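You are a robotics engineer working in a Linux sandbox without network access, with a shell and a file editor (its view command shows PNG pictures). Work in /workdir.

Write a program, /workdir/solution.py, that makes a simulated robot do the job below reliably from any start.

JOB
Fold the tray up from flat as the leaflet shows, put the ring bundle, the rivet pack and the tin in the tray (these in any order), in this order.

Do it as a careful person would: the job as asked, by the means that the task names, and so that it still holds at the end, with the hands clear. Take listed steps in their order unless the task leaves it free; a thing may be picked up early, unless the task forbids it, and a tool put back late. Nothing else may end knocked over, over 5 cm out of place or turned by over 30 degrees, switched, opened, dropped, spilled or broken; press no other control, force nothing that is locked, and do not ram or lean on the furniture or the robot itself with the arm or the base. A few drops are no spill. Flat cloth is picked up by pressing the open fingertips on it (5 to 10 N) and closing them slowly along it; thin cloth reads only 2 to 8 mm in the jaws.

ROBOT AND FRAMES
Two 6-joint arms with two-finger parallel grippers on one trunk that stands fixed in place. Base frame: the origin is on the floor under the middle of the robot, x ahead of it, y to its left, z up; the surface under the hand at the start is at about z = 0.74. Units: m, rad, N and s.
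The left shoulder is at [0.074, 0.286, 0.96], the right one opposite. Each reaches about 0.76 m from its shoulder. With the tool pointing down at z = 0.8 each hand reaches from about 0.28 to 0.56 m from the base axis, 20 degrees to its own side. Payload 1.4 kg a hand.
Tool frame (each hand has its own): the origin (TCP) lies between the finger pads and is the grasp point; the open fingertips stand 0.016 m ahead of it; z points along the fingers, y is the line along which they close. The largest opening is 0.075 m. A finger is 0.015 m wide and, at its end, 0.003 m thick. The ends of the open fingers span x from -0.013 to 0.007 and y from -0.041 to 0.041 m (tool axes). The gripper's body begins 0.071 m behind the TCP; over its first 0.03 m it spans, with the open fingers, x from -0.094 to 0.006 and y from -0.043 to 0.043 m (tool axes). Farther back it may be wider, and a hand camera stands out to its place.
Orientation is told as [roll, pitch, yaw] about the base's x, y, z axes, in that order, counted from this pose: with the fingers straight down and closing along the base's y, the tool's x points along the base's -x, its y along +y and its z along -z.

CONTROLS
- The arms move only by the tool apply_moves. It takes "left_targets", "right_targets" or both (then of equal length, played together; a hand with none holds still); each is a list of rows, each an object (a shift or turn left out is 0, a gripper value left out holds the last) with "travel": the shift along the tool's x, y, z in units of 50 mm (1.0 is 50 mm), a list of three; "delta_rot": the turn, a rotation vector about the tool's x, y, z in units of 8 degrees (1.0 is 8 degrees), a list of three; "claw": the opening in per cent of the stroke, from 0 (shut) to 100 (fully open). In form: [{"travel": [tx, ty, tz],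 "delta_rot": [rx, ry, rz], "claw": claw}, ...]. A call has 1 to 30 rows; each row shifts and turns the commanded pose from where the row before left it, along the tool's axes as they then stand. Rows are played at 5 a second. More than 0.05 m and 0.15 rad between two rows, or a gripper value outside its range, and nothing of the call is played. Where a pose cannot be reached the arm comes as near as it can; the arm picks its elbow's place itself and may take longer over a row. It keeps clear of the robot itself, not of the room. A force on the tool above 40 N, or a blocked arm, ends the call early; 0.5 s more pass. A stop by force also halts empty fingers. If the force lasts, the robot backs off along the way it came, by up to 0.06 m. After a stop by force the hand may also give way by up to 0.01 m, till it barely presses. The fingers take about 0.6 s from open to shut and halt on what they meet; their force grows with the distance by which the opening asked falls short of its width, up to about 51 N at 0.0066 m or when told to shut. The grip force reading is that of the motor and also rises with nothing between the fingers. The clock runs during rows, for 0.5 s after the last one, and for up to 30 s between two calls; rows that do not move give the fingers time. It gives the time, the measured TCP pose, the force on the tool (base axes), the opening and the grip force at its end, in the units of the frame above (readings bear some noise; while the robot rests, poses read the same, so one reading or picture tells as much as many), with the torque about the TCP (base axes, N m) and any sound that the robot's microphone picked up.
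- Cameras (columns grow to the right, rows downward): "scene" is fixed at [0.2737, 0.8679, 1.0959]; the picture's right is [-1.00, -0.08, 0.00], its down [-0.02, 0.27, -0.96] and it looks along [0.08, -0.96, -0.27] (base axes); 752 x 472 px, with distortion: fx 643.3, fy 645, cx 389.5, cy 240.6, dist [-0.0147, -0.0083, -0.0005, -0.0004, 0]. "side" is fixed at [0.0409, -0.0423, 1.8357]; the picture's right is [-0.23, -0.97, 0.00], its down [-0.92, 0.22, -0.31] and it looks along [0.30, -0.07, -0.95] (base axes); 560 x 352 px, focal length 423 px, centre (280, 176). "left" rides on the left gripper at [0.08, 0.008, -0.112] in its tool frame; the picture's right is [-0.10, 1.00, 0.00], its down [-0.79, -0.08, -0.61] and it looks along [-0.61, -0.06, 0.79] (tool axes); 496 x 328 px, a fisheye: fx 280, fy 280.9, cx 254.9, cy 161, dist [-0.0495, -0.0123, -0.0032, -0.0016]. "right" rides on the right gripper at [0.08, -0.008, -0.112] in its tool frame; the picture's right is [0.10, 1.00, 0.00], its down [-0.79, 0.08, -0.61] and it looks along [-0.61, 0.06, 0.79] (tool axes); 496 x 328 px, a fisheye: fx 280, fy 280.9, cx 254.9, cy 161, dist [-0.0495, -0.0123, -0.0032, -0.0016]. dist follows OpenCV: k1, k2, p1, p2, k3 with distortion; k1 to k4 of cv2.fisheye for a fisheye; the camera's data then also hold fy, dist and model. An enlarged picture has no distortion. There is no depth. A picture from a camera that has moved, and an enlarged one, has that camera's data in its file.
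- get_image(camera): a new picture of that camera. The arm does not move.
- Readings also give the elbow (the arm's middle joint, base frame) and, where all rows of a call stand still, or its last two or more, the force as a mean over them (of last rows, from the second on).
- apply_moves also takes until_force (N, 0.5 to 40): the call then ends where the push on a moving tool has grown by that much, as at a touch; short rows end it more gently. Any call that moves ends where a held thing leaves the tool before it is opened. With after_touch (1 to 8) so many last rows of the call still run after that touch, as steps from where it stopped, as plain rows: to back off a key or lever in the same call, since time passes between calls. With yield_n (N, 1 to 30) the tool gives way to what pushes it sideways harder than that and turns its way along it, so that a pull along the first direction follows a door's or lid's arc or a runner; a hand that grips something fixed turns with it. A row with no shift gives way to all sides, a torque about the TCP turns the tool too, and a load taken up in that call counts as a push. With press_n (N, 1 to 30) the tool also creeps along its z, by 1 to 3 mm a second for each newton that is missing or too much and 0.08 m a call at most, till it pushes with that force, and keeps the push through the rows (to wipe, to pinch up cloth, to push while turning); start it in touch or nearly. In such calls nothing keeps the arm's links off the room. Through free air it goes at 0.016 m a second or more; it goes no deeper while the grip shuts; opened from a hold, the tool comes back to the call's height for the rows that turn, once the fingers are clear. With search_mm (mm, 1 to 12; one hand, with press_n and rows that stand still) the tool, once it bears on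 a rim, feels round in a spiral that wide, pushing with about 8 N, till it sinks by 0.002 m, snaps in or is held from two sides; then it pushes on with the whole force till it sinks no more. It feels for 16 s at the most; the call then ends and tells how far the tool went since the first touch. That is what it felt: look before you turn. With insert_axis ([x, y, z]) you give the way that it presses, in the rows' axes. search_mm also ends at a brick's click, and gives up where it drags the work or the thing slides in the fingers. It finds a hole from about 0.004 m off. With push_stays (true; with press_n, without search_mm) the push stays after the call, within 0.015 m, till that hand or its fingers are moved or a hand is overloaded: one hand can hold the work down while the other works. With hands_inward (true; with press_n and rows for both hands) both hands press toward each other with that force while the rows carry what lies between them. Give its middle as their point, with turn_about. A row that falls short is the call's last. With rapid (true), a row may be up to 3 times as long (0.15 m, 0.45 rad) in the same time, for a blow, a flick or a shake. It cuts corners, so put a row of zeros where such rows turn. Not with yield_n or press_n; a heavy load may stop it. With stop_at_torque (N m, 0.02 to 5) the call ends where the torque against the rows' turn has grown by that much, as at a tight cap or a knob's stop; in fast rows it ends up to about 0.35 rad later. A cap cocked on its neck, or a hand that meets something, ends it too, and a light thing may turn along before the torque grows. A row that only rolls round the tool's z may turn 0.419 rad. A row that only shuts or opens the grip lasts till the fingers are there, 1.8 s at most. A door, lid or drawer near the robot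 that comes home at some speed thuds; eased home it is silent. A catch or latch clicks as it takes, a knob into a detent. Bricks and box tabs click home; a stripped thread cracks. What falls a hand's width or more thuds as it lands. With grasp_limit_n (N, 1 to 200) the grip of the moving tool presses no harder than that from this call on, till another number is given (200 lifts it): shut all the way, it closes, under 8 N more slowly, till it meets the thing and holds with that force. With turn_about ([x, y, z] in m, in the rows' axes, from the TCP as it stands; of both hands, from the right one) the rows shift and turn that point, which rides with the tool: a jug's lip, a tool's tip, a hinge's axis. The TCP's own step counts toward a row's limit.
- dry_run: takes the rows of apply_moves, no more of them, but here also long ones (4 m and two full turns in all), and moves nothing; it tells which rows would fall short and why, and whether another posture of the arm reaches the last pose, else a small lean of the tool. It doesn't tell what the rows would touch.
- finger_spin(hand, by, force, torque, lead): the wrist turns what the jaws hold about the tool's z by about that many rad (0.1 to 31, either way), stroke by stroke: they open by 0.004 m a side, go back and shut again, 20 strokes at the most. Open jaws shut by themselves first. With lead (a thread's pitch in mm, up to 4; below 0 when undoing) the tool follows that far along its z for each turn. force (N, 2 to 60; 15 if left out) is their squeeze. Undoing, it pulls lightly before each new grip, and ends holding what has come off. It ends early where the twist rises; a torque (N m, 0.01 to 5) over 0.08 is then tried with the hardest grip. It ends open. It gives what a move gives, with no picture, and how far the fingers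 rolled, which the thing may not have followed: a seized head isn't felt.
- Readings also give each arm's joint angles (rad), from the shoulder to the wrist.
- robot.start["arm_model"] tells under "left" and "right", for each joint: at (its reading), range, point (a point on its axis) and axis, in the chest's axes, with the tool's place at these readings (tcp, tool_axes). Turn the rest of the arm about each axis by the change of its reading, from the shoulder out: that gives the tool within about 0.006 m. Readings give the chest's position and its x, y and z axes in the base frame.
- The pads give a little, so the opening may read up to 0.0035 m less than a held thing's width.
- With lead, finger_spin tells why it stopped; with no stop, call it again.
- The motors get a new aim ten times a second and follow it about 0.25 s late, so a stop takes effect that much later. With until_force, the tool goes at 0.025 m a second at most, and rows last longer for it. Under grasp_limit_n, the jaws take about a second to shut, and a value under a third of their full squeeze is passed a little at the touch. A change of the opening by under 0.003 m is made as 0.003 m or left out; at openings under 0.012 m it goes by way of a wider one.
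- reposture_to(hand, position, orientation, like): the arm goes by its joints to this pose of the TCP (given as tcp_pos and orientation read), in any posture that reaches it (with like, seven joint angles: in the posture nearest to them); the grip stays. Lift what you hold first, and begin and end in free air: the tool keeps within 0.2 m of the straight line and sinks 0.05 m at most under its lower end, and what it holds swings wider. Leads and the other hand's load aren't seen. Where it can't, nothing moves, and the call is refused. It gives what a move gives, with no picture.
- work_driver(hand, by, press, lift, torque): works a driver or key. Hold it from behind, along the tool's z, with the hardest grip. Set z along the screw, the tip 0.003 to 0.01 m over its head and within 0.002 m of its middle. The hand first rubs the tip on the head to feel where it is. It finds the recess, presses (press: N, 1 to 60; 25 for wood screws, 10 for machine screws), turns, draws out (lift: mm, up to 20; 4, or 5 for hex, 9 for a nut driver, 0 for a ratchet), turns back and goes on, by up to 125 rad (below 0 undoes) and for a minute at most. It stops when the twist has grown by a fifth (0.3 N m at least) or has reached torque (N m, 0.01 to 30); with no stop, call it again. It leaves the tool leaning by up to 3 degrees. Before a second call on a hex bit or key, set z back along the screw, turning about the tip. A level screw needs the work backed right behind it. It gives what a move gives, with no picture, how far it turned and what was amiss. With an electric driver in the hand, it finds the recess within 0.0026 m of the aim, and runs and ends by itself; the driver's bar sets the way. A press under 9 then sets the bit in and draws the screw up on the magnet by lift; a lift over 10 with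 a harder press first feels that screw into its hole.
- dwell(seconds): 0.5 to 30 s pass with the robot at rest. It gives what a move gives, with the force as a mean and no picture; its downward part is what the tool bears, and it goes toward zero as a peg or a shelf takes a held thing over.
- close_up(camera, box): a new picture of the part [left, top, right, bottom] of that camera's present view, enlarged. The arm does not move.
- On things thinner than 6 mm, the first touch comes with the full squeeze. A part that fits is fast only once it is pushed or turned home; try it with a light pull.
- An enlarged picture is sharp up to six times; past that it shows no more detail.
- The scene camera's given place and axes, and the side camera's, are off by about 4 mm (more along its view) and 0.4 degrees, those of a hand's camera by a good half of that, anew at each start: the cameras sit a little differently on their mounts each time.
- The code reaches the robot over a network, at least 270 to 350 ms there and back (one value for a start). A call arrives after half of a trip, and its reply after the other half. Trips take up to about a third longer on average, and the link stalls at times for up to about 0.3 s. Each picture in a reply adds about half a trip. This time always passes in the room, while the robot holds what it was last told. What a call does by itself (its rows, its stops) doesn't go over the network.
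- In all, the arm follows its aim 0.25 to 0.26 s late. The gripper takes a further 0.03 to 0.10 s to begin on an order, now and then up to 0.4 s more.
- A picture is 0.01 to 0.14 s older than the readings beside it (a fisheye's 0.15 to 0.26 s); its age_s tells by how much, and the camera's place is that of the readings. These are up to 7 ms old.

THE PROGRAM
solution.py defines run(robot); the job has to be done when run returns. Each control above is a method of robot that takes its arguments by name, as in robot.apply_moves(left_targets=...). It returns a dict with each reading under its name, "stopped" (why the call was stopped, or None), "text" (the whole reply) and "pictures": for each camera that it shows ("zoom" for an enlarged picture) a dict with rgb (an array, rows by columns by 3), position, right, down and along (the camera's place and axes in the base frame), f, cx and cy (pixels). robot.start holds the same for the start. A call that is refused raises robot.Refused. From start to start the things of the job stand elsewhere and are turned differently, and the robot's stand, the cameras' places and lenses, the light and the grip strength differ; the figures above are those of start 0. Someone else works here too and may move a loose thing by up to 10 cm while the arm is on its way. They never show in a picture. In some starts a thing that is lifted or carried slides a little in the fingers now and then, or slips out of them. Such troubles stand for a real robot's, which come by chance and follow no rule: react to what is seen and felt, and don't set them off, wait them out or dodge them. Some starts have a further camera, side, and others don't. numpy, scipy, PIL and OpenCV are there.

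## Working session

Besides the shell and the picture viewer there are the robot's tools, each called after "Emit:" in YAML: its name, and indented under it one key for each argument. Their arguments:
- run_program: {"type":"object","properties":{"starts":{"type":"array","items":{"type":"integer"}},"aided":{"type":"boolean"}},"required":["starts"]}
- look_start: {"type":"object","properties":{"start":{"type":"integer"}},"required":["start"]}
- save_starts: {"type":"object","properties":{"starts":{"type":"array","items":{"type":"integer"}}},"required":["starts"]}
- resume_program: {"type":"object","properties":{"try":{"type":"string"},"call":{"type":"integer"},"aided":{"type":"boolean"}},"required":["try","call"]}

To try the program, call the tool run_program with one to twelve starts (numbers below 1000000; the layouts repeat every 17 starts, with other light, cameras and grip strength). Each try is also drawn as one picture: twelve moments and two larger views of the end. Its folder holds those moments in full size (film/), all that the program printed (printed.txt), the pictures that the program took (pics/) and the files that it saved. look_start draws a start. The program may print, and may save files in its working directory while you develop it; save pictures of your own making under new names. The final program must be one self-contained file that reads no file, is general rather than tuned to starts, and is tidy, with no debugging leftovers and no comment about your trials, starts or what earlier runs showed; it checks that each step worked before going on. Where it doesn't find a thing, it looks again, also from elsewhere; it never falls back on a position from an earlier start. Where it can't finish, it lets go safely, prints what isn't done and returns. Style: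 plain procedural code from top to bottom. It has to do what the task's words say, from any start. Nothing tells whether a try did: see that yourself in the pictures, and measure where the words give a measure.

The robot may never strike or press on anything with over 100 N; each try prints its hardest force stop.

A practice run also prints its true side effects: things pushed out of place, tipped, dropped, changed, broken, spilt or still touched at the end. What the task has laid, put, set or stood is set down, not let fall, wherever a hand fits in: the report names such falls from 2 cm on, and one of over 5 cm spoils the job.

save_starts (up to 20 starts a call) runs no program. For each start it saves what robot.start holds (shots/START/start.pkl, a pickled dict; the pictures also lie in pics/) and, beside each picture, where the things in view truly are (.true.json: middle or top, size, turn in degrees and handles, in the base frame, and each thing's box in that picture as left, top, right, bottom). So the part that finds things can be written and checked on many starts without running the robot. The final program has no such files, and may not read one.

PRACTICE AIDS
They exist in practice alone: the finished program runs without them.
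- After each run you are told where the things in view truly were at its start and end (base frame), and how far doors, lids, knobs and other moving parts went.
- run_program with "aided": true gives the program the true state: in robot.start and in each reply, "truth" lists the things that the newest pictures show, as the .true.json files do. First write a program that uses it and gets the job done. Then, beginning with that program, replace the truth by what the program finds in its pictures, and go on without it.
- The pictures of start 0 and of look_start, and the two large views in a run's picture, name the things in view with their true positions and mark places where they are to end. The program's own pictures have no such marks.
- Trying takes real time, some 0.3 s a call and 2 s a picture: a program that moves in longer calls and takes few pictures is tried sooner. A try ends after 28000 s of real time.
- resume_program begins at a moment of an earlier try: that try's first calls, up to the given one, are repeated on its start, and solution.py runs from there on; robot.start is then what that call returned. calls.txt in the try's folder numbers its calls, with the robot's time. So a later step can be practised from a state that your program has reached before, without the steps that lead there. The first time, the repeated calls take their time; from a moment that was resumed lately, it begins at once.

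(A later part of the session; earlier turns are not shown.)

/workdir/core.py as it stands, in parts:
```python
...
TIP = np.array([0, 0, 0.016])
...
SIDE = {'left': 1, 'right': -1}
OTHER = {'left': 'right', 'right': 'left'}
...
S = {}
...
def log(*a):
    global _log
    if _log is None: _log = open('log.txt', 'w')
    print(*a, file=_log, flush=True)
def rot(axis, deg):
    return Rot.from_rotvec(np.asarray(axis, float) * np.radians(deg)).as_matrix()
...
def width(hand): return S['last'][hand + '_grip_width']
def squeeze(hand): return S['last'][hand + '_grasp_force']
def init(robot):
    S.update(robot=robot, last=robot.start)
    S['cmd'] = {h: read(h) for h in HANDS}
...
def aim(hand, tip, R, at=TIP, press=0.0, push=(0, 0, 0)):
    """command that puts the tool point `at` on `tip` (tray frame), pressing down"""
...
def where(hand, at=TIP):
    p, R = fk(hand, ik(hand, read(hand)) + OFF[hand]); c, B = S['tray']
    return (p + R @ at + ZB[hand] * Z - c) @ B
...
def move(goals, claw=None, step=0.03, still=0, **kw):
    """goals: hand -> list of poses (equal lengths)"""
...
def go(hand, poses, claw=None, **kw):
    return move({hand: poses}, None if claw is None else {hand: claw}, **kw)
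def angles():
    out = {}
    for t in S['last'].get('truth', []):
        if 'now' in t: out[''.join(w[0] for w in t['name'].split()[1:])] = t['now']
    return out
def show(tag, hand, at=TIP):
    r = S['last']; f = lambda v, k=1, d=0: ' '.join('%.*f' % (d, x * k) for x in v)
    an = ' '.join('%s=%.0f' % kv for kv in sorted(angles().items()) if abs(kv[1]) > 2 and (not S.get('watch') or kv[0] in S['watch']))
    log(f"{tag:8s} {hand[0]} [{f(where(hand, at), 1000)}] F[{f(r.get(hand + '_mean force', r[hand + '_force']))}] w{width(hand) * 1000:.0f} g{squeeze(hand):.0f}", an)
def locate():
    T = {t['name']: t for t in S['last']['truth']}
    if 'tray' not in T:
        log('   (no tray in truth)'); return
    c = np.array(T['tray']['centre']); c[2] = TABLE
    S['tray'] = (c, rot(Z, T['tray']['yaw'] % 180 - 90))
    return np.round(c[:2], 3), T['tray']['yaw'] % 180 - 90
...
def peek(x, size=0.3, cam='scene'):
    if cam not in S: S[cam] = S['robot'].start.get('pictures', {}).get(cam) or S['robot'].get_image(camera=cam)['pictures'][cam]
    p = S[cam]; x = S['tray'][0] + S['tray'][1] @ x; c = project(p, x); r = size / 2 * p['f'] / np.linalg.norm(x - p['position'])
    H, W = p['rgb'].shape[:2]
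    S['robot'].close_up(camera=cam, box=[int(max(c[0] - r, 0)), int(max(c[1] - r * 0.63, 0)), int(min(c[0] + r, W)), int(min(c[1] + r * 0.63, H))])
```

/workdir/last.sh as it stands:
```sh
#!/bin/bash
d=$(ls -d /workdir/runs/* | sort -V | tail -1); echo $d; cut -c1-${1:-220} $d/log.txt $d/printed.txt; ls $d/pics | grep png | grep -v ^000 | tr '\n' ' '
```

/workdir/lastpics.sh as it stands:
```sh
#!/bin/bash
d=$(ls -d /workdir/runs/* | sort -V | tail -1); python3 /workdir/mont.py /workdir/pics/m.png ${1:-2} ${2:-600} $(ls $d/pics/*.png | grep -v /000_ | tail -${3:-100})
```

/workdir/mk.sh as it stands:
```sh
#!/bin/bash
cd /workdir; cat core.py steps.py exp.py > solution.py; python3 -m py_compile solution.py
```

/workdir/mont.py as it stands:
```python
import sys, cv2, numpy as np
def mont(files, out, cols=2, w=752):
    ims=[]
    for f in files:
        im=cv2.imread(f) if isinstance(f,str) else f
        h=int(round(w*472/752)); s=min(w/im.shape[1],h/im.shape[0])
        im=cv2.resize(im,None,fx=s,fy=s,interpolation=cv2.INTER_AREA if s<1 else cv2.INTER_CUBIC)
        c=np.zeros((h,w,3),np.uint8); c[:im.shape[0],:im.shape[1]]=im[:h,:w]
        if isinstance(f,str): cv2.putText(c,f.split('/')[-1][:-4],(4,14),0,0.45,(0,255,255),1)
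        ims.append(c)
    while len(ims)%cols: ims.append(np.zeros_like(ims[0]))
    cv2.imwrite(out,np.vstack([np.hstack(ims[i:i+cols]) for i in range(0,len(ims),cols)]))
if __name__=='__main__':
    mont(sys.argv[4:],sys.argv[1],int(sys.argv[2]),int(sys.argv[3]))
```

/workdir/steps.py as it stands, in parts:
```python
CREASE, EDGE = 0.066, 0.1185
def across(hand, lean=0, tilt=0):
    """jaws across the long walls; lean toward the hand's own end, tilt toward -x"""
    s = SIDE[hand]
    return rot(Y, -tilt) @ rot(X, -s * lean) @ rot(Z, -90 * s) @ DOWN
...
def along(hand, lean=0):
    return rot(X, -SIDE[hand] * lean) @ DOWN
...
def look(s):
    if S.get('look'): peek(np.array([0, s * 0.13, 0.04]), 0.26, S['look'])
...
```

```bash
cd /workdir; cat > exp.py <<'E'
def run(robot):
    init(robot); log(locate()); log(robot.start['text'][:1500])
    S['last'] = robot.apply_moves(right_targets=[{'travel': [0, 0, -0.3], 'claw': 0}] * 1 + [{'claw': 50}] * 4); show('open', 'right'); log({k: v for k, v in S['last'].items() if k not in ('truth', 'text', 'pictures')})
    S['last'] = robot.dwell(seconds=5); show('open', 'right'); log(angles())
    S['last'] = robot.apply_moves(right_targets=[{'travel': [0, 0, -0.6]}] * 3); show('up', 'right'); log(angles())
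    log([t for t in S['last']['truth'] if 'left inner' in t['name']])
    S['look'] = 'scene'; look(-1)
E
./mk.sh
```

```text
(no output)
```

Emit:
resume_program:
  try: "042_start0"
  call: 137
  aided: true

```text
start 0: the program ran to its end; ended at 361 s after 5 calls; force stops 0; side effects: kit tray back is still touched; picture: runs/043_start0/film.png
truly, at the start (base frame, m): tray middle [0.313, -0.029, 0.741], turned 92.0 degrees; ring bundle middle [0.479, 0.303, 0.761], turned 171.0 degrees; tray inside top [0.309, -0.029, 0.742], turned 92.0 degrees; rivet pack middle [0.542, -0.419, 0.756], turned 128.0 degrees; tin middle [0.258, -0.441, 0.756], turned -117.0 degrees; tray right outer wall middle [0.308, 0.098, 0.741], turned to 0.0 degrees (shut 90.0, open 0.0); tray right back ear middle [0.218, 0.096, 0.741], turned to 0.0 degrees (shut 90.0, open 0.0); tray back wall middle [0.221, -0.032, 0.741], turned to 0.0 degrees (shut 90.0, open 0.0); tray right wall top middle [0.307, 0.126, 0.741], turned to 0.0 degrees (shut 90.0, open 0.0); tray right inner wall middle [0.306, 0.154, 0.741], turned to 0.0 degrees (shut 90.0, open 0.0); tray right front ear middle [0.399, 0.102, 0.741], turned to 0.0 degrees (shut 90.0, open 0.0); tray front wall middle [0.405, -0.026, 0.741], turned to 0.0 degrees (shut 90.0, open 0.0); tray left wall top middle [0.318, -0.184, 0.741], turned to 0.0 degrees (shut 90.0, open 0.0); tray left outer wall middle [0.317, -0.156, 0.741], turned to 0.0 degrees (shut 90.0, open 0.0); tray left inner wall middle [0.319, -0.212, 0.741], turned to 0.0 degrees (shut 90.0, open 0.0); tray left back ear middle [0.226, -0.16, 0.741], turned to 0.0 degrees (shut 90.0, open 0.0)
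truly, at the end (base frame, m): tray middle [0.333, 0.006, 0.741], turned 92.0 degrees; ring bundle middle [0.479, 0.303, 0.761], turned 171.0 degrees; tray inside top [0.329, 0.006, 0.742], turned 92.0 degrees; rivet pack middle [0.542, -0.419, 0.756], turned 128.0 degrees; tin middle [0.258, -0.441, 0.756], turned -117.0 degrees; tray right back ear middle [0.259, 0.131, 0.765], turned to -2.1 degrees (shut 90.0, open 0.0); tray left inner wall middle [0.337, -0.105, 0.798], turned to 65.9 degrees (shut 90.0, open 0.0); tray back wall middle [0.264, 0.003, 0.767], turned to 84.3 degrees (shut 90.0, open 0.0); tray left wall top middle [0.338, -0.127, 0.785], turned to 36.5 degrees (shut 90.0, open 0.0); tray right outer wall middle [0.329, 0.133, 0.741], turned to 0.6 degrees (shut 90.0, open 0.0); tray left front ear middle [0.375, -0.091, 0.768], turned to 89.5 degrees (shut 90.0, open 0.0); tray left outer wall middle [0.337, -0.111, 0.762], turned to 51.3 degrees (shut 90.0, open 0.0); tray left back ear middle [0.297, -0.095, 0.769], turned to 87.8 degrees (shut 90.0, open 0.0); tray right wall top middle [0.328, 0.161, 0.742], turned to 1.2 degrees (shut 90.0, open 0.0); tray right inner wall middle [0.327, 0.189, 0.743], turned to 1.3 degrees (shut 90.0, open 0.0); tray right front ear middle [0.4, 0.136, 0.765], turned to -7.7 degrees (shut 90.0, open 0.0)
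truly, parts that move: tray right outer wall turns from 90 (shut) to 0 (open) degrees: 0 at the start, 0 to 4.4 on the way, 0.6 at the end; tray right back ear turns from 90 (shut) to 0 (open) degrees: 0 at the start, -4 to 0 on the way, -2.1 at the end; tray back wall turns from 90 (shut) to 0 (open) degrees: 0 at the start, 0 to 91.5 on the way, 84.3 at the end; tray right wall top turns from 90 (shut) to 0 (open) degrees: 0 at the start, 0 to 1.9 on the way, 1.2 at the end; tray right inner wall turns from 90 (shut) to 0 (open) degrees: 0 at the start, 0 to 1.7 on the way, 1.3 at the end; tray right front ear turns from 90 (shut) to 0 (open) degrees: 0 at the start, -7.7 to 0 on the way, -7.7 at the end; tray front wall turns from 90 (shut) to 0 (open) degrees: 0 at the start, 0 to 86.8 on the way, 86.2 at the end; tray left wall top turns from 90 (shut) to 0 (open) degrees: 0 at the start, -1.3 to 127.9 on the way, 36.5 at the end
```

```bash
cd /workdir; ./last.sh 900
```

```text
/workdir/runs/043_start0
(array([0.333, 0.007]), 2.0)
clock: 350.1
left_tcp_pos: [0.2597, 0.0767, 0.7625]
left_orientation: [0.054, -0.258, -1.548]
left_force: [0.4, 1.7, 2.9]
left_mean force: [1.0, 1.1, 3.49]
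left_ft_torque: [0.1, 0.12, -0.07]
left_grip_width: 0.0011
left_grasp_force: 51.1
left_joint angles: [0.866, 0.389, 0.0, 2.323, 0.194, 1.452, -0.661]
left_elbow: [0.1378, 0.208, 1.2043]
right_tcp_pos: [0.334, -0.095, 0.7802]
right_orientation: [0.037, 0.054, -0.065]
right_force: [0.8, 2.0, 8.1]
right_mean force: [-0.18, 1.42, 7.56]
right_ft_torque: [-0.47, 0.1, 0.26]
right_grip_width: 0.0058
right_grasp_force: 47.5
right_joint angles: [0.541, 0.654, 0.0, 1.801, 0.709, 1.51, 0.606]
right_elbow: [0.2152, -0.2068, 1.1691]
right joints allow a turn about the tool's z of: [1.396, -2.793]
chest position: [-0.0001, 0.0004, 0.9601]
chest axes: [[1.0, 0.0, 0.0001], [0.0, 1.0, -0.0001], [-0.0001, 0.0001, 1.0]]
open     r [0 -103 24] F[1 1 -0] w38 g1 bw=84 fw=86 lbe=89 lfe=90 liw=92 low=88 lwt=66 rbe=-2
{'stopped': None, 'clock': 352.1, 'left_tcp_pos': [0.2597, 0.0761, 0.7626], 'left_orientation': [0.054, -0.26, -1.548], 'left_force': [0.8, 1.1, 3.0], 'left_mean force': [0.46, 0.81, 3.32], 'left_ft_torque': [0.21, 0.09, -0.04], 'left_grip_width': 0.0011, 'left_grasp_force': 50.9, 'left_joint angles': [0.866, 0.389, 0.0, 2.323, 0.192, 1.45, -0.661], 'left_elbow': [0.1378, 0.208, 1.2043], 'right_tcp_pos': [0.3347, -0.0981, 0.781], 'right_orientation': [0.031, 0.059, -0.079], 'right_force': [0.5, 1.0, 1.0], 'right_mean force': [0.6, 1.03, -0.16], 'right_ft_torque': [0.02, 0.04, 0.04], 'right_grip_width': 0.0379, 'right_grasp_force': 0.6, 'right_joint angles': [0.531, 0.653, 0.0, 1.801, 0.717, 1.511, 0.609], 'right_elbow': [0.2161, -0.2089, 1.1701], "right joints allow a turn about the tool's z of": [1.396, -2.793], 'chest position': [0.0, 0.0003, 0.9601], 'chest axes': [[1.0, 0.0, 0.0], [0
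open     r [0 -104 24] F[0 1 0] w38 g0 bw=84 fw=86 lbe=89 lfe=90 liw=92 low=88 lwt=66 rbe=-2
{'low': 88.3, 'lwt': 65.6, 'liw': 91.6, 'lbe': 89.3, 'lfe': 89.5, 'rbe': -2.1, 'bw': 84.4, 'row': 0.6, 'rwt': 1.2, 'fw': 86.2, 'riw': 1.3}
up       r [4 -108 109] F[0 1 -1] w38 g0 bw=84 lbe=88 lfe=90 liw=66 low=51 lwt=36 rbe=-2 rfe=-8
{'rbe': -2.1, 'liw': 65.9, 'bw': 84.3, 'lwt': 36.5, 'row': 0.6, 'lfe': 89.5, 'low': 51.3, 'lbe': 87.8, 'rwt': 1.2, 'riw': 1.3, 'rfe': -7.7}
[{'name': 'tray left inner wall', 'centre': [0.337, -0.105, 0.798], 'handles': [[0.336, -0.089, 0.806]], 'moves': 'turns', 'axis': [-1.0, -0.03, 0.0], 'pivot': [0.338, -0.128, 0.787], 'now': 65.9, 'shut_open': [90.0, 0.0]}]
183_scene.png 184_zoom.png 
```

```bash
cd /workdir
cat >> steps.py <<'E'
def extra():
    known = ('truth', 'text', 'pictures', 'stopped', 'clock', 'chest')
    e = {k: v for k, v in S['last'].items() if not k.startswith(('left', 'right') + known)}
    if e: log('   EXTRA', e)
    t = [l for l in S['last']['text'].split('\n') if not l.startswith(('left', 'right', 'clock', 'chest'))]
    if any(t): log('   TEXT', t)
E
cat > exp.py <<'E'
def run(robot):
    init(robot); log(locate())
    for k in range(5):
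        S['last'] = robot.apply_moves(right_targets=[{'travel': [0, 0, 0.08]}] * 2 + [{}] * 2); show('down', 'right'); extra()
    S['last'] = robot.apply_moves(left_targets=[{'claw': 30}] * 4); show('letgo', 'right'); extra()
    for k in range(3):
        S['last'] = robot.apply_moves(right_targets=[{'travel': [0, 0, 0.08]}] * 2 + [{}] * 2); show('down', 'right'); extra()
    log([t for t in S['last']['truth'] if 'left inner' in t['name']])
    S['look'] = 'scene'; peek(np.array([0.02, -0.1, 0.025]), 0.14)
E
./mk.sh
```

```text
(no output)
```

Emit:
resume_program:
  try: "042_start0"
  call: 137
  aided: true

```text
start 0: the program ran to its end; ended at 366 s after 11 calls; force stops 1, the hardest at 41 N; side effects: kit tray is still touched; kit tray left side is still touched; kit tray left inner is still touched; picture: runs/044_start0/film.png
truly, at the start (base frame, m): tray middle [0.313, -0.029, 0.741], turned 92.0 degrees; ring bundle middle [0.479, 0.303, 0.761], turned 171.0 degrees; tray inside top [0.309, -0.029, 0.742], turned 92.0 degrees; rivet pack middle [0.542, -0.419, 0.756], turned 128.0 degrees; tin middle [0.258, -0.441, 0.756], turned -117.0 degrees; tray right outer wall middle [0.308, 0.098, 0.741], turned to 0.0 degrees (shut 90.0, open 0.0); tray right back ear middle [0.218, 0.096, 0.741], turned to 0.0 degrees (shut 90.0, open 0.0); tray back wall middle [0.221, -0.032, 0.741], turned to 0.0 degrees (shut 90.0, open 0.0); tray right wall top middle [0.307, 0.126, 0.741], turned to 0.0 degrees (shut 90.0, open 0.0); tray right inner wall middle [0.306, 0.154, 0.741], turned to 0.0 degrees (shut 90.0, open 0.0); tray right front ear middle [0.399, 0.102, 0.741], turned to 0.0 degrees (shut 90.0, open 0.0); tray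 front wall middle [0.405, -0.026, 0.741], turned to 0.0 degrees (shut 90.0, open 0.0); tray left wall top middle [0.318, -0.184, 0.741], turned to 0.0 degrees (shut 90.0, open 0.0); tray left outer wall middle [0.317, -0.156, 0.741], turned to 0.0 degrees (shut 90.0, open 0.0); tray left inner wall middle [0.319, -0.212, 0.741], turned to 0.0 degrees (shut 90.0, open 0.0); tray left back ear middle [0.226, -0.16, 0.741], turned to 0.0 degrees (shut 90.0, open 0.0)
truly, at the end (base frame, m): tray middle [0.336, 0.008, 0.745], turned 91.0 degrees; ring bundle middle [0.479, 0.303, 0.761], turned 171.0 degrees; tray inside top [0.332, 0.008, 0.746], turned 91.0 degrees; rivet pack middle [0.542, -0.419, 0.756], turned 128.0 degrees; tin middle [0.258, -0.441, 0.756], turned -117.0 degrees; tray left inner wall middle [0.338, -0.089, 0.769], turned to 104.4 degrees (shut 90.0, open 0.0); tray left outer wall middle [0.338, -0.093, 0.768], turned to 89.7 degrees (shut 90.0, open 0.0); tray left wall top middle [0.338, -0.092, 0.794], turned to 76.0 degrees (shut 90.0, open 0.0); tray left back ear middle [0.299, -0.092, 0.769], turned to 89.6 degrees (shut 90.0, open 0.0); tray left front ear middle [0.376, -0.09, 0.768], turned to 89.6 degrees (shut 90.0, open 0.0); tray right back ear middle [0.263, 0.134, 0.773], turned to -2.1 degrees (shut 90.0, open 0.0); tray back wall middle [0.267, 0.006, 0.77], turned to 84.3 degrees (shut 90.0, open 0.0); tray right outer wall middle [0.333, 0.135, 0.749], turned to 0.5 degrees (shut 90.0, open 0.0); tray right wall top middle [0.332, 0.163, 0.75], turned to 1.2 degrees (shut 90.0, open 0.0); tray front wall middle [0.404, 0.009, 0.771], turned to 86.2 degrees (shut 90.0, open 0.0); tray right inner wall middle [0.332, 0.191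, 0.752], turned to 1.3 degrees (shut 90.0, open 0.0)
truly, parts that move: tray right outer wall turns from 90 (shut) to 0 (open) degrees: 0 at the start, 0 to 0.6 on the way, 0.5 at the end; tray right back ear turns from 90 (shut) to 0 (open) degrees: 0 at the start, -2.1 to 0 on the way, -2.1 at the end; tray back wall turns from 90 (shut) to 0 (open) degrees: 0 at the start, 0 to 84.5 on the way, 84.3 at the end; tray right wall top turns from 90 (shut) to 0 (open) degrees: 0 at the start, 0 to 1.2 on the way, 1.2 at the end; tray right inner wall turns from 90 (shut) to 0 (open) degrees: 0 at the start, 0 to 1.3 on the way, 1.3 at the end; tray right front ear turns from 90 (shut) to 0 (open) degrees: 0 at the start, 0 to 0 on the way, 0 at the end; tray front wall turns from 90 (shut) to 0 (open) degrees: 0 at the start, 0 to 86.2 on the way, 86.2 at the end; tray left wall top turns from 90 (shut) to 0 (open) degrees: 0 at the start, 0 to 76 on the way, 76 at the end
```

```bash
cd /workdir; ./last.sh 400; ./lastpics.sh 1 800 1
```

```text
/workdir/runs/044_start0
(array([0.333, 0.007]), 2.0)
down     r [-0 -100 23] F[-0 2 12] w6 g48 bw=84 fw=86 lbe=90 lfe=90 liw=108 low=90 lwt=72 rbe=-2
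down     r [-0 -100 23] F[-4 -1 17] w6 g48 bw=84 fw=86 lbe=90 lfe=90 liw=108 low=90 lwt=72 rbe=-2
down     r [-0 -100 22] F[-3 -1 21] w6 g48 bw=84 fw=86 lbe=90 lfe=90 liw=108 low=90 lwt=72 rbe=-2
down     r [-0 -100 22] F[-5 -2 25] w6 g48 bw=84 fw=86 lbe=90 lfe=90 liw=108 low=90 lwt=72 rbe=-2
down     r [-0 -100 22] F[-5 -3 29] w6 g48 bw=84 fw=86 lbe=90 lfe=90 liw=108 low=90 lwt=73 rbe=-2
letgo    r [-0 -100 21] F[-5 -3 29] w6 g47 bw=84 fw=86 lbe=90 lfe=90 liw=106 low=90 lwt=74 rbe=-2
down     r [-1 -100 18] F[-4 -3 32] w6 g47 bw=84 fw=86 lbe=90 lfe=90 liw=106 low=90 lwt=75 rbe=-2
down     r [-2 -100 18] F[-5 -5 36] w6 g48 bw=84 fw=86 lbe=90 lfe=90 liw=105 low=90 lwt=75 rbe=-2
down     r [-5 -101 25] F[-1 -0 2] w6 g47 bw=84 fw=86 lbe=90 lfe=90 liw=104 low=90 lwt=76 rbe=-2
   EXTRA {'stops so far': '1, the hardest at 41 N'}
   TEXT ['stops so far: 1, the hardest at 41 N', 'stopped in row 2 (right hand): the force on the tool passed its limit at 41 N (the readings are from after the stop); the commanded pose is now the measured one']
[{'name': 'tray left inner wall', 'centre': [0.333, -0.092, 0.77], 'handles': [[0.333, -0.092, 0.752]], 'moves': 'turns', 'axis': [-1.0, -0.02, 0.02], 'pivot': [0.334, -0.092, 0.796], 'now': 104.5, 'shut_open': [90.0, 0.0]}]
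190_scene.png 191_zoom.png 
```

View /workdir/pics/m.png

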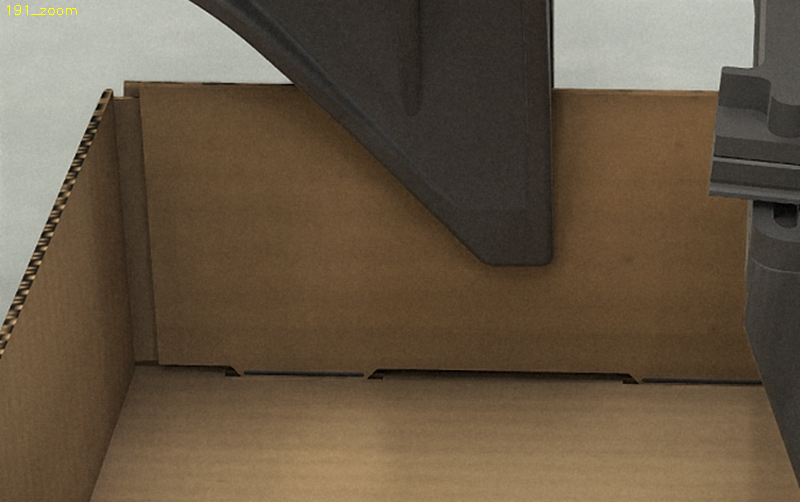

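```bash
cd /workdir
cat >> steps.py <<'E'
def held(hand, deg=0, tilt=0, press=0):
    """the holder's pose: wall upright + tilt, tray pitched about the holder's end"""
    n, u = S['held']; s = SIDE[hand]; M = np.array([0.002, 0, 0.016])
    Q = rot(X, -s * deg); c = np.array([0, s * 0.1, 0]); a = np.array([n * (CREASE + 0.001), s * u, 0.008])
    return aim(hand, c + Q @ (a - c), Q @ across(hand, 15, n * tilt), M, press)
def lift_end(hand):
    s = SIDE[hand]; holder = OTHER[hand]
    p = lambda u, z, f=0: aim(hand, [0, s * u, z], along(hand, 45), TIP, 1e-6, -s * f * Y)
    go(hand, [p(0.21, 0.09)], 0.0)
    move({holder: [held(holder, 5)], hand: [p(0.2, 0.012)]}); show('pitch', holder)
    go(hand, [p(0.138, 0.008)], step=0.02); show('under', hand)
    go(holder, [held(holder, 0, 0, 10)], step=0.01); show('lower', hand)
    go(hand, [p(0.135, 0.022, 1), p(0.125, 0.03, 2)], step=0.008); show('raise', hand)
    go(hand, [p(0.112, 0.034, 2.5), p(0.103, 0.036, 2.5)], step=0.008, still=1); show('raise', hand); look(s)
    go(hand, [p(0.19, 0.028)], step=0.02); show('back', hand); log(locate())
def roll(hand):
    s = SIDE[hand]
    F = lambda w: np.array([0.002, s * w / 2, 0.016])
    p = lambda u, z, lean, w, f=0: aim(hand, [0, s * u, z], along(hand, lean), F(w), 1e-6, -s * f * Y)
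    w0 = 0.045
    go(hand, [p(0.19, 0.025, 55, w0)], w0, still=2); show('ready', hand, F(w0))
    for u, z, f in ((0.14, 0.025, 1), (0.12, 0.03, 1.5), (0.102, 0.035, 2.5)):
        go(hand, [p(u, z, 55, w0, f)], step=0.012); show('roll', hand, F(w0))
    look(s)
    for z, lean, w in ((0.035, 30, 0.042), (0.035, 5, 0.04), (0.024, 0, 0.031), (0.016, 0, 0.02), (0.012, 0, 0.01), (0.012, 0, 0.0)):
        go(hand, [p(0.102, z, lean, w, 2)], (w0, w), step=0.005, still=2); show('shut', hand, F(width(hand))); extra(); w0 = w
        if w in (0.04, 0.02, 0.0): look(s)
    go(hand, [p(0.102, 0.012, 0, 0.005)], 0.04, still=3); show('open', hand)
    go(hand, [p(0.102, 0.09, 0, 0.005)]); show('up', hand); look(s)
E
cat > exp.py <<'E'
def run(robot):
    init(robot); log(locate()); S['held'] = (-1, 0.07); S['watch'] = 'fw bw lfe lbe low lwt liw'.split()
    S['look'] = 'scene'
    lift_end('right'); log(S['calls']); roll('right')
E
./mk.sh
```

```text
(no output)
```

Emit:
resume_program:
  try: "042_start0"
  call: 115
  aided: true

```text
start 0: the program ran to its end; ended at 354 s after 26 calls; force stops 0; side effects: kit tray back is still touched; picture: runs/045_start0/film.png
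truly, at the start (base frame, m): tray middle [0.313, -0.029, 0.741], turned 92.0 degrees; ring bundle middle [0.479, 0.303, 0.761], turned 171.0 degrees; tray inside top [0.309, -0.029, 0.742], turned 92.0 degrees; rivet pack middle [0.542, -0.419, 0.756], turned 128.0 degrees; tin middle [0.258, -0.441, 0.756], turned -117.0 degrees; tray right outer wall middle [0.308, 0.098, 0.741], turned to 0.0 degrees (shut 90.0, open 0.0); tray right back ear middle [0.218, 0.096, 0.741], turned to 0.0 degrees (shut 90.0, open 0.0); tray back wall middle [0.221, -0.032, 0.741], turned to 0.0 degrees (shut 90.0, open 0.0); tray right wall top middle [0.307, 0.126, 0.741], turned to 0.0 degrees (shut 90.0, open 0.0); tray right inner wall middle [0.306, 0.154, 0.741], turned to 0.0 degrees (shut 90.0, open 0.0); tray right front ear middle [0.399, 0.102, 0.741], turned to 0.0 degrees (shut 90.0, open 0.0); tray front wall middle [0.405, -0.026, 0.741], turned to 0.0 degrees (shut 90.0, open 0.0); tray left wall top middle [0.318, -0.184, 0.741], turned to 0.0 degrees (shut 90.0, open 0.0); tray left outer wall middle [0.317, -0.156, 0.741], turned to 0.0 degrees (shut 90.0, open 0.0); tray left inner wall middle [0.319, -0.212, 0.741], turned to 0.0 degrees (shut 90.0, open 0.0); tray left back ear middle [0.226, -0.16, 0.741], turned to 0.0 degrees (shut 90.0, open 0.0)
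truly, at the end (base frame, m): tray middle [0.334, 0.005, 0.741], turned 93.0 degrees; ring bundle middle [0.479, 0.303, 0.761], turned 171.0 degrees; tray inside top [0.33, 0.005, 0.742], turned 93.0 degrees; rivet pack middle [0.542, -0.419, 0.756], turned 128.0 degrees; tin middle [0.258, -0.441, 0.756], turned -117.0 degrees; tray left inner wall middle [0.339, -0.101, 0.793], turned to 53.3 degrees (shut 90.0, open 0.0); tray right back ear middle [0.259, 0.129, 0.766], turned to -2.8 degrees (shut 90.0, open 0.0); tray left wall top middle [0.341, -0.126, 0.784], turned to 60.5 degrees (shut 90.0, open 0.0); tray back wall middle [0.267, 0.001, 0.767], turned to 88.8 degrees (shut 90.0, open 0.0); tray left outer wall middle [0.34, -0.112, 0.762], turned to 52.0 degrees (shut 90.0, open 0.0); tray left back ear middle [0.302, -0.096, 0.766], turned to 89.4 degrees (shut 90.0, open 0.0); tray left front ear middle [0.377, -0.092, 0.767], turned to 88.1 degrees (shut 90.0, open 0.0); tray right outer wall middle [0.326, 0.132, 0.741], turned to 0.8 degrees (shut 90.0, open 0.0); tray right wall top middle [0.325, 0.16, 0.742], turned to 1.1 degrees (shut 90.0, open 0.0); tray right inner wall middle [0.323, 0.188, 0.743], turned to 0.9 degrees (shut 90.0, open 0.0); tray front wall middle [0.401, 0.009, 0.767], turned to 86.2 degrees (shut 90.0, open 0.0)
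truly, parts that move: tray right outer wall turns from 90 (shut) to 0 (open) degrees: 0 at the start, 0 to 3.6 on the way, 0.8 at the end; tray right back ear turns from 90 (shut) to 0 (open) degrees: 0 at the start, -4 to 0 on the way, -2.8 at the end; tray back wall turns from 90 (shut) to 0 (open) degrees: 0 at the start, 0 to 91.5 on the way, 88.8 at the end; tray right wall top turns from 90 (shut) to 0 (open) degrees: 0 at the start, 0 to 1.2 on the way, 1.1 at the end; tray right inner wall turns from 90 (shut) to 0 (open) degrees: 0 at the start, 0 to 1 on the way, 0.9 at the end; tray right front ear turns from 90 (shut) to 0 (open) degrees: 0 at the start, -7.5 to 0 on the way, -7.5 at the end; tray front wall turns from 90 (shut) to 0 (open) degrees: 0 at the start, 0 to 86.8 on the way, 86.2 at the end; tray left wall top turns from 90 (shut) to 0 (open) degrees: 0 at the start, 0 to 127.9 on the way, 60.5 at the end
```

```bash
cd /workdir; ./last.sh 400; ./lastpics.sh 3 500 6
```

```text
/workdir/runs/045_start0
(array([ 0.332, -0.001]), 2.0)
pitch    l [-63 69 14] F[-0 -2 4] w1 g51 bw=89 lbe=90 lfe=91 lwt=65
under    r [2 -140 8] F[2 -4 -3] w0 g36 bw=89 lbe=90 lfe=91 lwt=65
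lower    r [1 -139 8] F[1 -2 -0] w0 g36 bw=92 lbe=90 lfe=91 low=19 lwt=65
raise    r [1 -123 30] F[1 -2 -1] w0 g35 bw=91 lbe=90 lfe=91 low=50 lwt=65
raise    r [-1 -100 36] F[1 -1 -1] w0 g36 bw=89 fw=86 lbe=90 lfe=91 low=88 lwt=65
back     r [-0 -187 28] F[1 2 0] w0 g36 bw=89 lbe=90 lfe=91 low=44 lwt=65
(array([0.333, 0.003]), 3.0)
7
ready    r [-1 -188 25] F[-3 2 1] w45 g0 bw=89 lbe=90 lfe=91 low=44 lwt=65
roll     r [-0 -136 28] F[1 -1 -0] w45 g0 bw=89 lbe=90 lfe=91 low=60 lwt=73
roll     r [0 -115 34] F[3 -1 -3] w45 g0 bw=89 fw=86 lbe=90 lfe=91 low=69 lwt=76
roll     r [0 -100 37] F[2 -3 -1] w45 g1 bw=89 fw=86 lbe=91 lfe=91 low=90 lwt=67
shut     r [-0 -99 36] F[1 -2 -1] w42 g1 bw=89 fw=86 lbe=91 lfe=91 liw=2 low=90 lwt=84
shut     r [1 -98 38] F[-3 -3 1] w40 g1 bw=89 fw=86 lbe=91 lfe=90 liw=7 low=90 lwt=102
shut     r [1 -98 34] F[-2 -3 4] w31 g0 bw=89 fw=86 lbe=90 lfe=90 liw=22 low=90 lwt=105
shut     r [1 -98 26] F[1 -1 4] w20 g2 bw=89 fw=86 lbe=90 lfe=90 liw=48 low=90 lwt=104
shut     r [1 -98 25] F[2 -1 6] w13 g24 bw=89 fw=86 lbe=90 lfe=90 liw=75 low=90 lwt=90
shut     r [2 -98 25] F[1 -1 6] w6 g46 bw=88 fw=86 lbe=90 lfe=90 liw=108 low=90 lwt=73
open     r [2 -97 16] F[-1 -1 1] w40 g0 bw=89 fw=86 lbe=90 lfe=89 liw=77 low=88 lwt=82
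up       r [0 -99 88] F[3 2 -1] w40 g0 bw=89 fw=86 lbe=89 lfe=88 liw=53 low=52 lwt=60
162_scene.png 163_zoom.png 169_zoom.png 173_zoom.png 176_zoom.png 179_zoom.png 182_zoom.png 
```

View /workdir/pics/m.png

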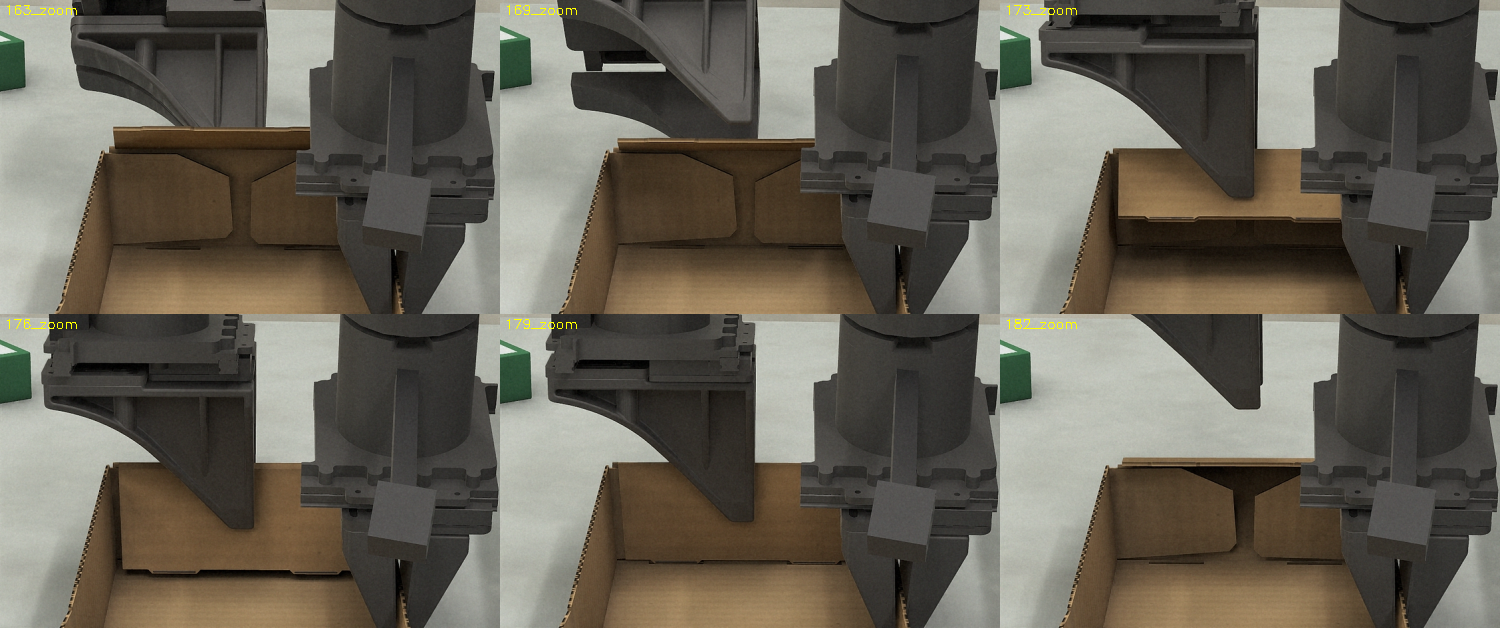

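```bash
cd /workdir; sed -n '116,141p' runs/045*/calls.txt | awk '{printf "%s:%s ", $1, substr($4,1,5)}'
cat >> steps.py <<'E'
def fine(tag, hand='right'):
    a = angles(); T = {t['name']: t for t in S['last']['truth']}; t = T.get('tray left inner wall', {})
    log(tag, 'w%.1f g%.0f' % (width(hand) * 1000, squeeze(hand)), np.round(where(hand) * 1000), np.round(S['last'][hand + '_force']), [a.get(k) for k in ('low', 'lwt', 'liw', 'lbe', 'lfe', 'bw', 'fw')], t.get('pivot'), t.get('handles')); extra()
E
cat > exp.py <<'E'
def run(robot):
    init(robot); log(locate()); fine('start')
    mv = lambda rows, **k: S.update(last=robot.apply_moves(right_targets=rows, **k))
    mv([{'travel': [0, 0, 0.05]}] * 3 + [{}] * 2); fine('down')
    for g in (3, 6, 10, 15, 20, 30):
        mv([{'claw': 0}] + [{}] * 6, grasp_limit_n=g); fine('grip %d' % g)
    peek(np.array([0.02, -0.1, 0.015]), 0.11)
    for g in (15, 8, 4, 2):
        mv([{'claw': 0}] + [{}] * 6, grasp_limit_n=g); fine('grip %d' % g)
    peek(np.array([0.02, -0.1, 0.015]), 0.11)
E
./mk.sh
```

```text
116:apply 117:apply 118:apply 119:apply 120:apply 121:apply 122:get_i 123:close 124:apply 125:apply 126:apply 127:apply 128:apply 129:close 130:apply 131:apply 132:close 133:apply 134:apply 135:close 136:apply 137:apply 138:close 139:apply 140:apply 141:close 
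```

Emit:
resume_program:
  try: "045_start0"
  call: 134
  aided: true

```text
start 0: the program ran to its end; ended at 372 s after 14 calls; force stops 0; side effects: kit tray back is still touched; kit tray left side is still touched; kit tray left inner is still touched; picture: runs/046_start0/film.png
truly, at the start (base frame, m): tray middle [0.313, -0.029, 0.741], turned 92.0 degrees; ring bundle middle [0.479, 0.303, 0.761], turned 171.0 degrees; tray inside top [0.309, -0.029, 0.742], turned 92.0 degrees; rivet pack middle [0.542, -0.419, 0.756], turned 128.0 degrees; tin middle [0.258, -0.441, 0.756], turned -117.0 degrees; tray right outer wall middle [0.308, 0.098, 0.741], turned to 0.0 degrees (shut 90.0, open 0.0); tray right back ear middle [0.218, 0.096, 0.741], turned to 0.0 degrees (shut 90.0, open 0.0); tray back wall middle [0.221, -0.032, 0.741], turned to 0.0 degrees (shut 90.0, open 0.0); tray right wall top middle [0.307, 0.126, 0.741], turned to 0.0 degrees (shut 90.0, open 0.0); tray right inner wall middle [0.306, 0.154, 0.741], turned to 0.0 degrees (shut 90.0, open 0.0); tray right front ear middle [0.399, 0.102, 0.741], turned to 0.0 degrees (shut 90.0, open 0.0); tray front wall middle [0.405, -0.026, 0.741], turned to 0.0 degrees (shut 90.0, open 0.0); tray left wall top middle [0.318, -0.184, 0.741], turned to 0.0 degrees (shut 90.0, open 0.0); tray left outer wall middle [0.317, -0.156, 0.741], turned to 0.0 degrees (shut 90.0, open 0.0); tray left inner wall middle [0.319, -0.212, 0.741], turned to 0.0 degrees (shut 90.0, open 0.0); tray left back ear middle [0.226, -0.16, 0.741], turned to 0.0 degrees (shut 90.0, open 0.0)
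truly, at the end (base frame, m): tray middle [0.333, 0.005, 0.741], turned 93.0 degrees; ring bundle middle [0.479, 0.303, 0.761], turned 171.0 degrees; tray inside top [0.329, 0.005, 0.742], turned 93.0 degrees; rivet pack middle [0.542, -0.419, 0.756], turned 128.0 degrees; tin middle [0.258, -0.441, 0.756], turned -117.0 degrees; tray left inner wall middle [0.339, -0.091, 0.769], turned to 104.9 degrees (shut 90.0, open 0.0); tray left outer wall middle [0.339, -0.095, 0.767], turned to 90.5 degrees (shut 90.0, open 0.0); tray left wall top middle [0.339, -0.093, 0.794], turned to 75.4 degrees (shut 90.0, open 0.0); tray left front ear middle [0.377, -0.091, 0.767], turned to 90.0 degrees (shut 90.0, open 0.0); tray left back ear middle [0.302, -0.095, 0.766], turned to 90.0 degrees (shut 90.0, open 0.0); tray right back ear middle [0.258, 0.128, 0.766], turned to -2.8 degrees (shut 90.0, open 0.0); tray back wall middle [0.267, 0.001, 0.767], turned to 88.9 degrees (shut 90.0, open 0.0); tray right outer wall middle [0.326, 0.132, 0.741], turned to 0.8 degrees (shut 90.0, open 0.0); tray right wall top middle [0.324, 0.16, 0.742], turned to 1.1 degrees (shut 90.0, open 0.0); tray front wall middle [0.401, 0.009, 0.767], turned to 86.2 degrees (shut 90.0, open 0.0); tray right inner wall middle [0.323, 0.188, 0.743], turned to 0.9 degrees (shut 90.0, open 0.0)
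truly, parts that move: tray right outer wall turns from 90 (shut) to 0 (open) degrees: 0 at the start, 0 to 3.6 on the way, 0.8 at the end; tray right back ear turns from 90 (shut) to 0 (open) degrees: 0 at the start, -2.8 to 0 on the way, -2.8 at the end; tray back wall turns from 90 (shut) to 0 (open) degrees: 0 at the start, 0 to 91.5 on the way, 88.9 at the end; tray right wall top turns from 90 (shut) to 0 (open) degrees: 0 at the start, 0 to 1.1 on the way, 1.1 at the end; tray right inner wall turns from 90 (shut) to 0 (open) degrees: 0 at the start, 0 to 0.9 on the way, 0.9 at the end; tray right front ear turns from 90 (shut) to 0 (open) degrees: 0 at the start, -7.5 to 0 on the way, -7.5 at the end; tray front wall turns from 90 (shut) to 0 (open) degrees: 0 at the start, 0 to 86.3 on the way, 86.2 at the end; tray left wall top turns from 90 (shut) to 0 (open) degrees: 0 at the start, 0 to 104.6 on the way, 75.4 at the end
```

```bash
cd /workdir; ./last.sh 400; ./lastpics.sh 2 700 2
```

```text
/workdir/runs/046_start0
(array([0.333, 0.005]), 3.0)
start w20.1 g1 [  3. -90.  26.] [ 0. -2.  5.] [90.5, 104.3, 48.5, 90.0, 90.0, 88.8, 86.2] [0.339, -0.091, 0.792] [[0.338, -0.071, 0.753]]
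   EXTRA {'arm_model': {'left': {'at': [0.80338, 0.3646, 0.0, 1.49976, 1.27322, 1.57411, 0.80111], 'range': [[-2.58309, 3.01942], [-1.53589, 2.05949], [0.0, 0.0], [0.03491, 3.05433], [-1.53589, 1.53589], [0.03491, 3.10669], [-2.05949, 2.05949]], 'point': [[0.06, 0.3, -0.0409], [0.0739, 0.2856, 0.0], [0.0739, 0.2856, 0.0], [0.1392, 0.2178, 0.2467], [0.3141, 0.0366, 0.2332], [0.3417, 0.0079, 0.1594]
down w20.1 g2 [  3. -90.  18.] [-0. -1.  3.] [90.5, 104.4, 54.3, 90.0, 90.0, 88.9, 86.3] [0.339, -0.091, 0.792] [[0.338, -0.076, 0.751]]
grip 3 w19.2 g4 [  3. -90.  17.] [-1. -4.  3.] [90.5, 103.6, 56.9, 90.0, 90.0, 88.9, 86.3] [0.339, -0.091, 0.792] [[0.338, -0.077, 0.751]]
grip 6 w19.2 g3 [  3. -90.  17.] [-1. -2.  3.] [90.5, 103.6, 56.9, 90.0, 90.0, 88.9, 86.3] [0.339, -0.091, 0.792] [[0.338, -0.077, 0.751]]
grip 10 w18.7 g8 [  3. -90.  17.] [ 0. -1.  3.] [90.4, 102.4, 58.5, 89.9, 89.9, 88.9, 86.3] [0.339, -0.091, 0.792] [[0.338, -0.077, 0.751]]
grip 15 w18.4 g14 [  3. -90.  17.] [-1. -4.  2.] [90.4, 101.9, 59.2, 89.9, 90.0, 88.9, 86.3] [0.339, -0.091, 0.792] [[0.338, -0.077, 0.751]]
grip 20 w17.7 g17 [  3. -91.  16.] [-2. -3.  3.] [90.5, 98.0, 64.2, 90.0, 90.0, 88.9, 86.3] [0.339, -0.091, 0.792] [[0.338, -0.078, 0.751]]
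grip 30 w14.3 g23 [  3. -92.  17.] [ 4. -2.  2.] [90.5, 83.7, 83.8, 90.6, 90.4, 88.9, 86.2] [0.339, -0.091, 0.793] [[0.338, -0.082, 0.751]]
grip 15 w6.1 g17 [  3. -96.  16.] [ 1. -2.  4.] [90.5, 73.2, 107.0, 90.0, 90.0, 88.9, 86.2] [0.339, -0.091, 0.794] [[0.339, -0.091, 0.751]]
grip 8 w6.1 g11 [  3. -96.  16.] [ 2. -3.  3.] [90.5, 73.4, 106.9, 90.0, 90.0, 88.9, 86.2] [0.339, -0.091, 0.794] [[0.339, -0.091, 0.751]]
grip 4 w6.5 g5 [  3. -96.  16.] [ 2. -3.  2.] [90.5, 74.5, 105.8, 90.0, 90.0, 88.9, 86.2] [0.339, -0.091, 0.794] [[0.339, -0.091, 0.751]]
grip 2 w6.5 g6 [  3. -96.  16.] [ 2. -2.  4.] [90.5, 75.2, 105.1, 90.0, 90.0, 88.9, 86.2] [0.339, -0.091, 0.794] [[0.339, -0.091, 0.751]]
186_scene.png 187_zoom.png 192_zoom.png 
```

View /workdir/pics/m.png

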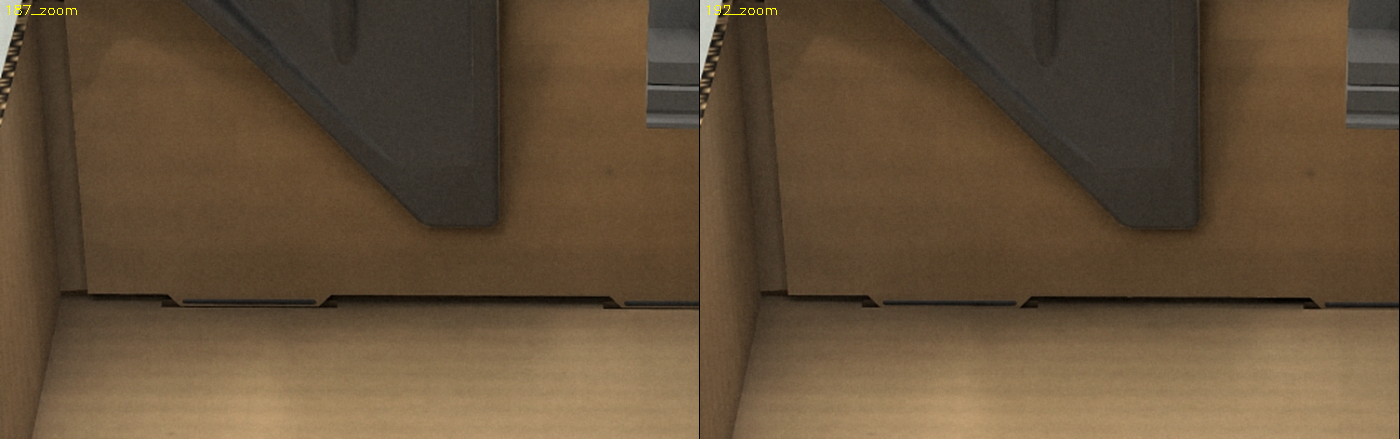

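```bash
cd /workdir; python3 - <<'E'
from PIL import Image
a=Image.open('runs/045_start0/pics/176_zoom.png'); print(a.size)
W,H=a.size
def crop(f,x0,y0,x1,y1):
    a=Image.open(f); W,H=a.size
    return a.crop((int(x0*W),int(y0*H),int(x1*W),int(y1*H))).resize((1200,300),Image.LANCZOS)
ims=[crop('runs/045_start0/pics/176_zoom.png',.22,.72,.72,.92),crop('runs/045_start0/pics/173_zoom.png',.22,.62,.72,.82),crop('runs/045_start0/pics/163_zoom.png',.22,.68,.72,.88)]
o=Image.new('RGB',(1200,900))
for i,m in enumerate(ims): o.paste(m.point(lambda v:min(255,int(255*(v/255)**0.6))),(0,300*i))
o.save('pics/m.png')
E
```

```text
(752, 472)
```

View /workdir/pics/m.png

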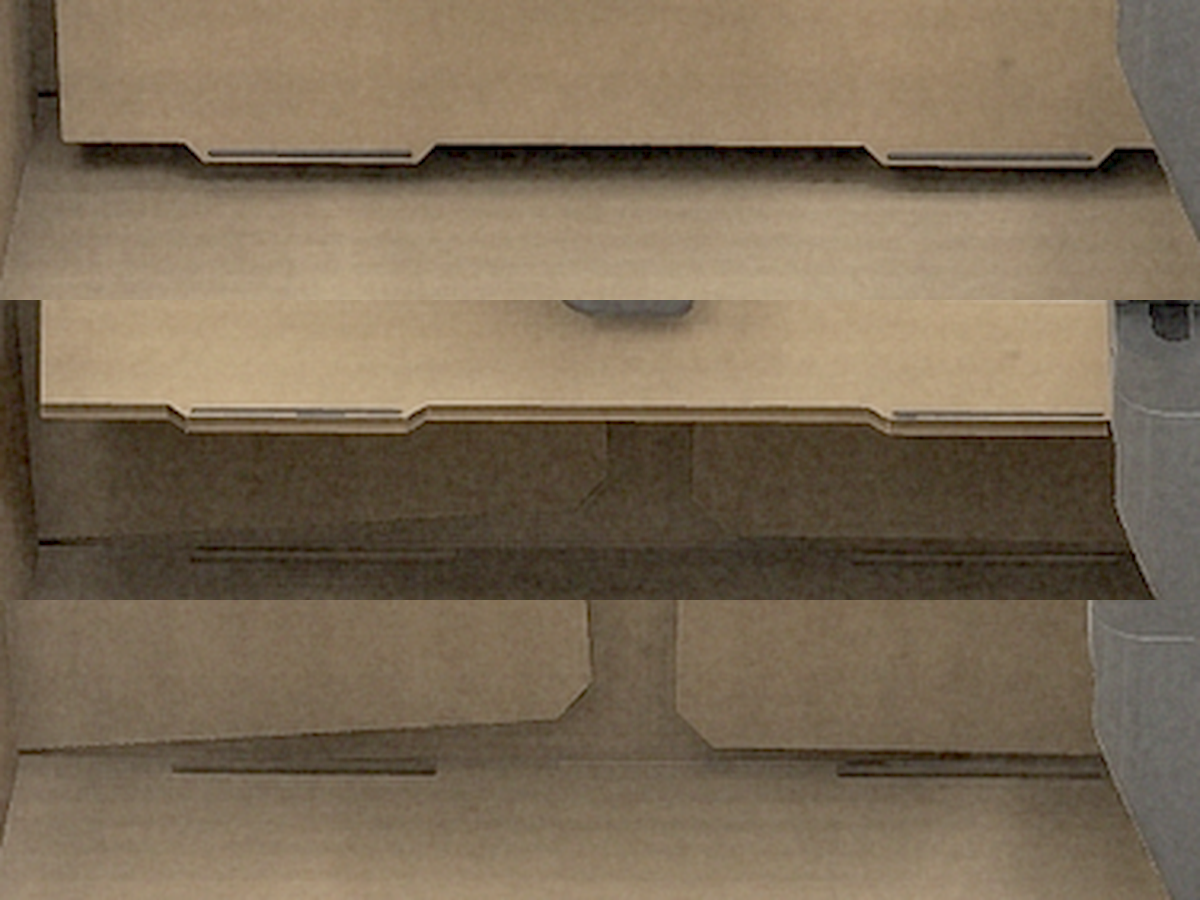

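```bash
cd /workdir; sed -i "s/known = ('truth', 'text', 'pictures', 'stopped', 'clock', 'chest')/known = ('truth', 'text', 'pictures', 'stopped', 'clock', 'chest', 'arm_model')/" steps.py; tail -3 runs/046*/calls.txt
cat > exp.py <<'E'
def run(robot):
    init(robot); log(locate()); fine('start')
    mv = lambda rows, **k: S.update(last=robot.apply_moves(right_targets=rows, **k))
    S['last'] = robot.dwell(seconds=10); fine('dwell')
    mv([{'claw': 0}] + [{}] * 6, grasp_limit_n=1); fine('grip 1')
    S['last'] = robot.dwell(seconds=10); fine('dwell')
    for w in (7.5, 10.5, 13.5, 17, 22, 30):
        mv([{'claw': w / 0.75}] + [{}] * 6, grasp_limit_n=200); fine('open %.1f' % w)
        if w == 7.5: peek(np.array([0.035, -0.095, 0.005]), 0.07)
E
./mk.sh
```

```text
146 368.7 s apply_moves
147 371.0 s apply_moves
148 371.3 s close_up
```

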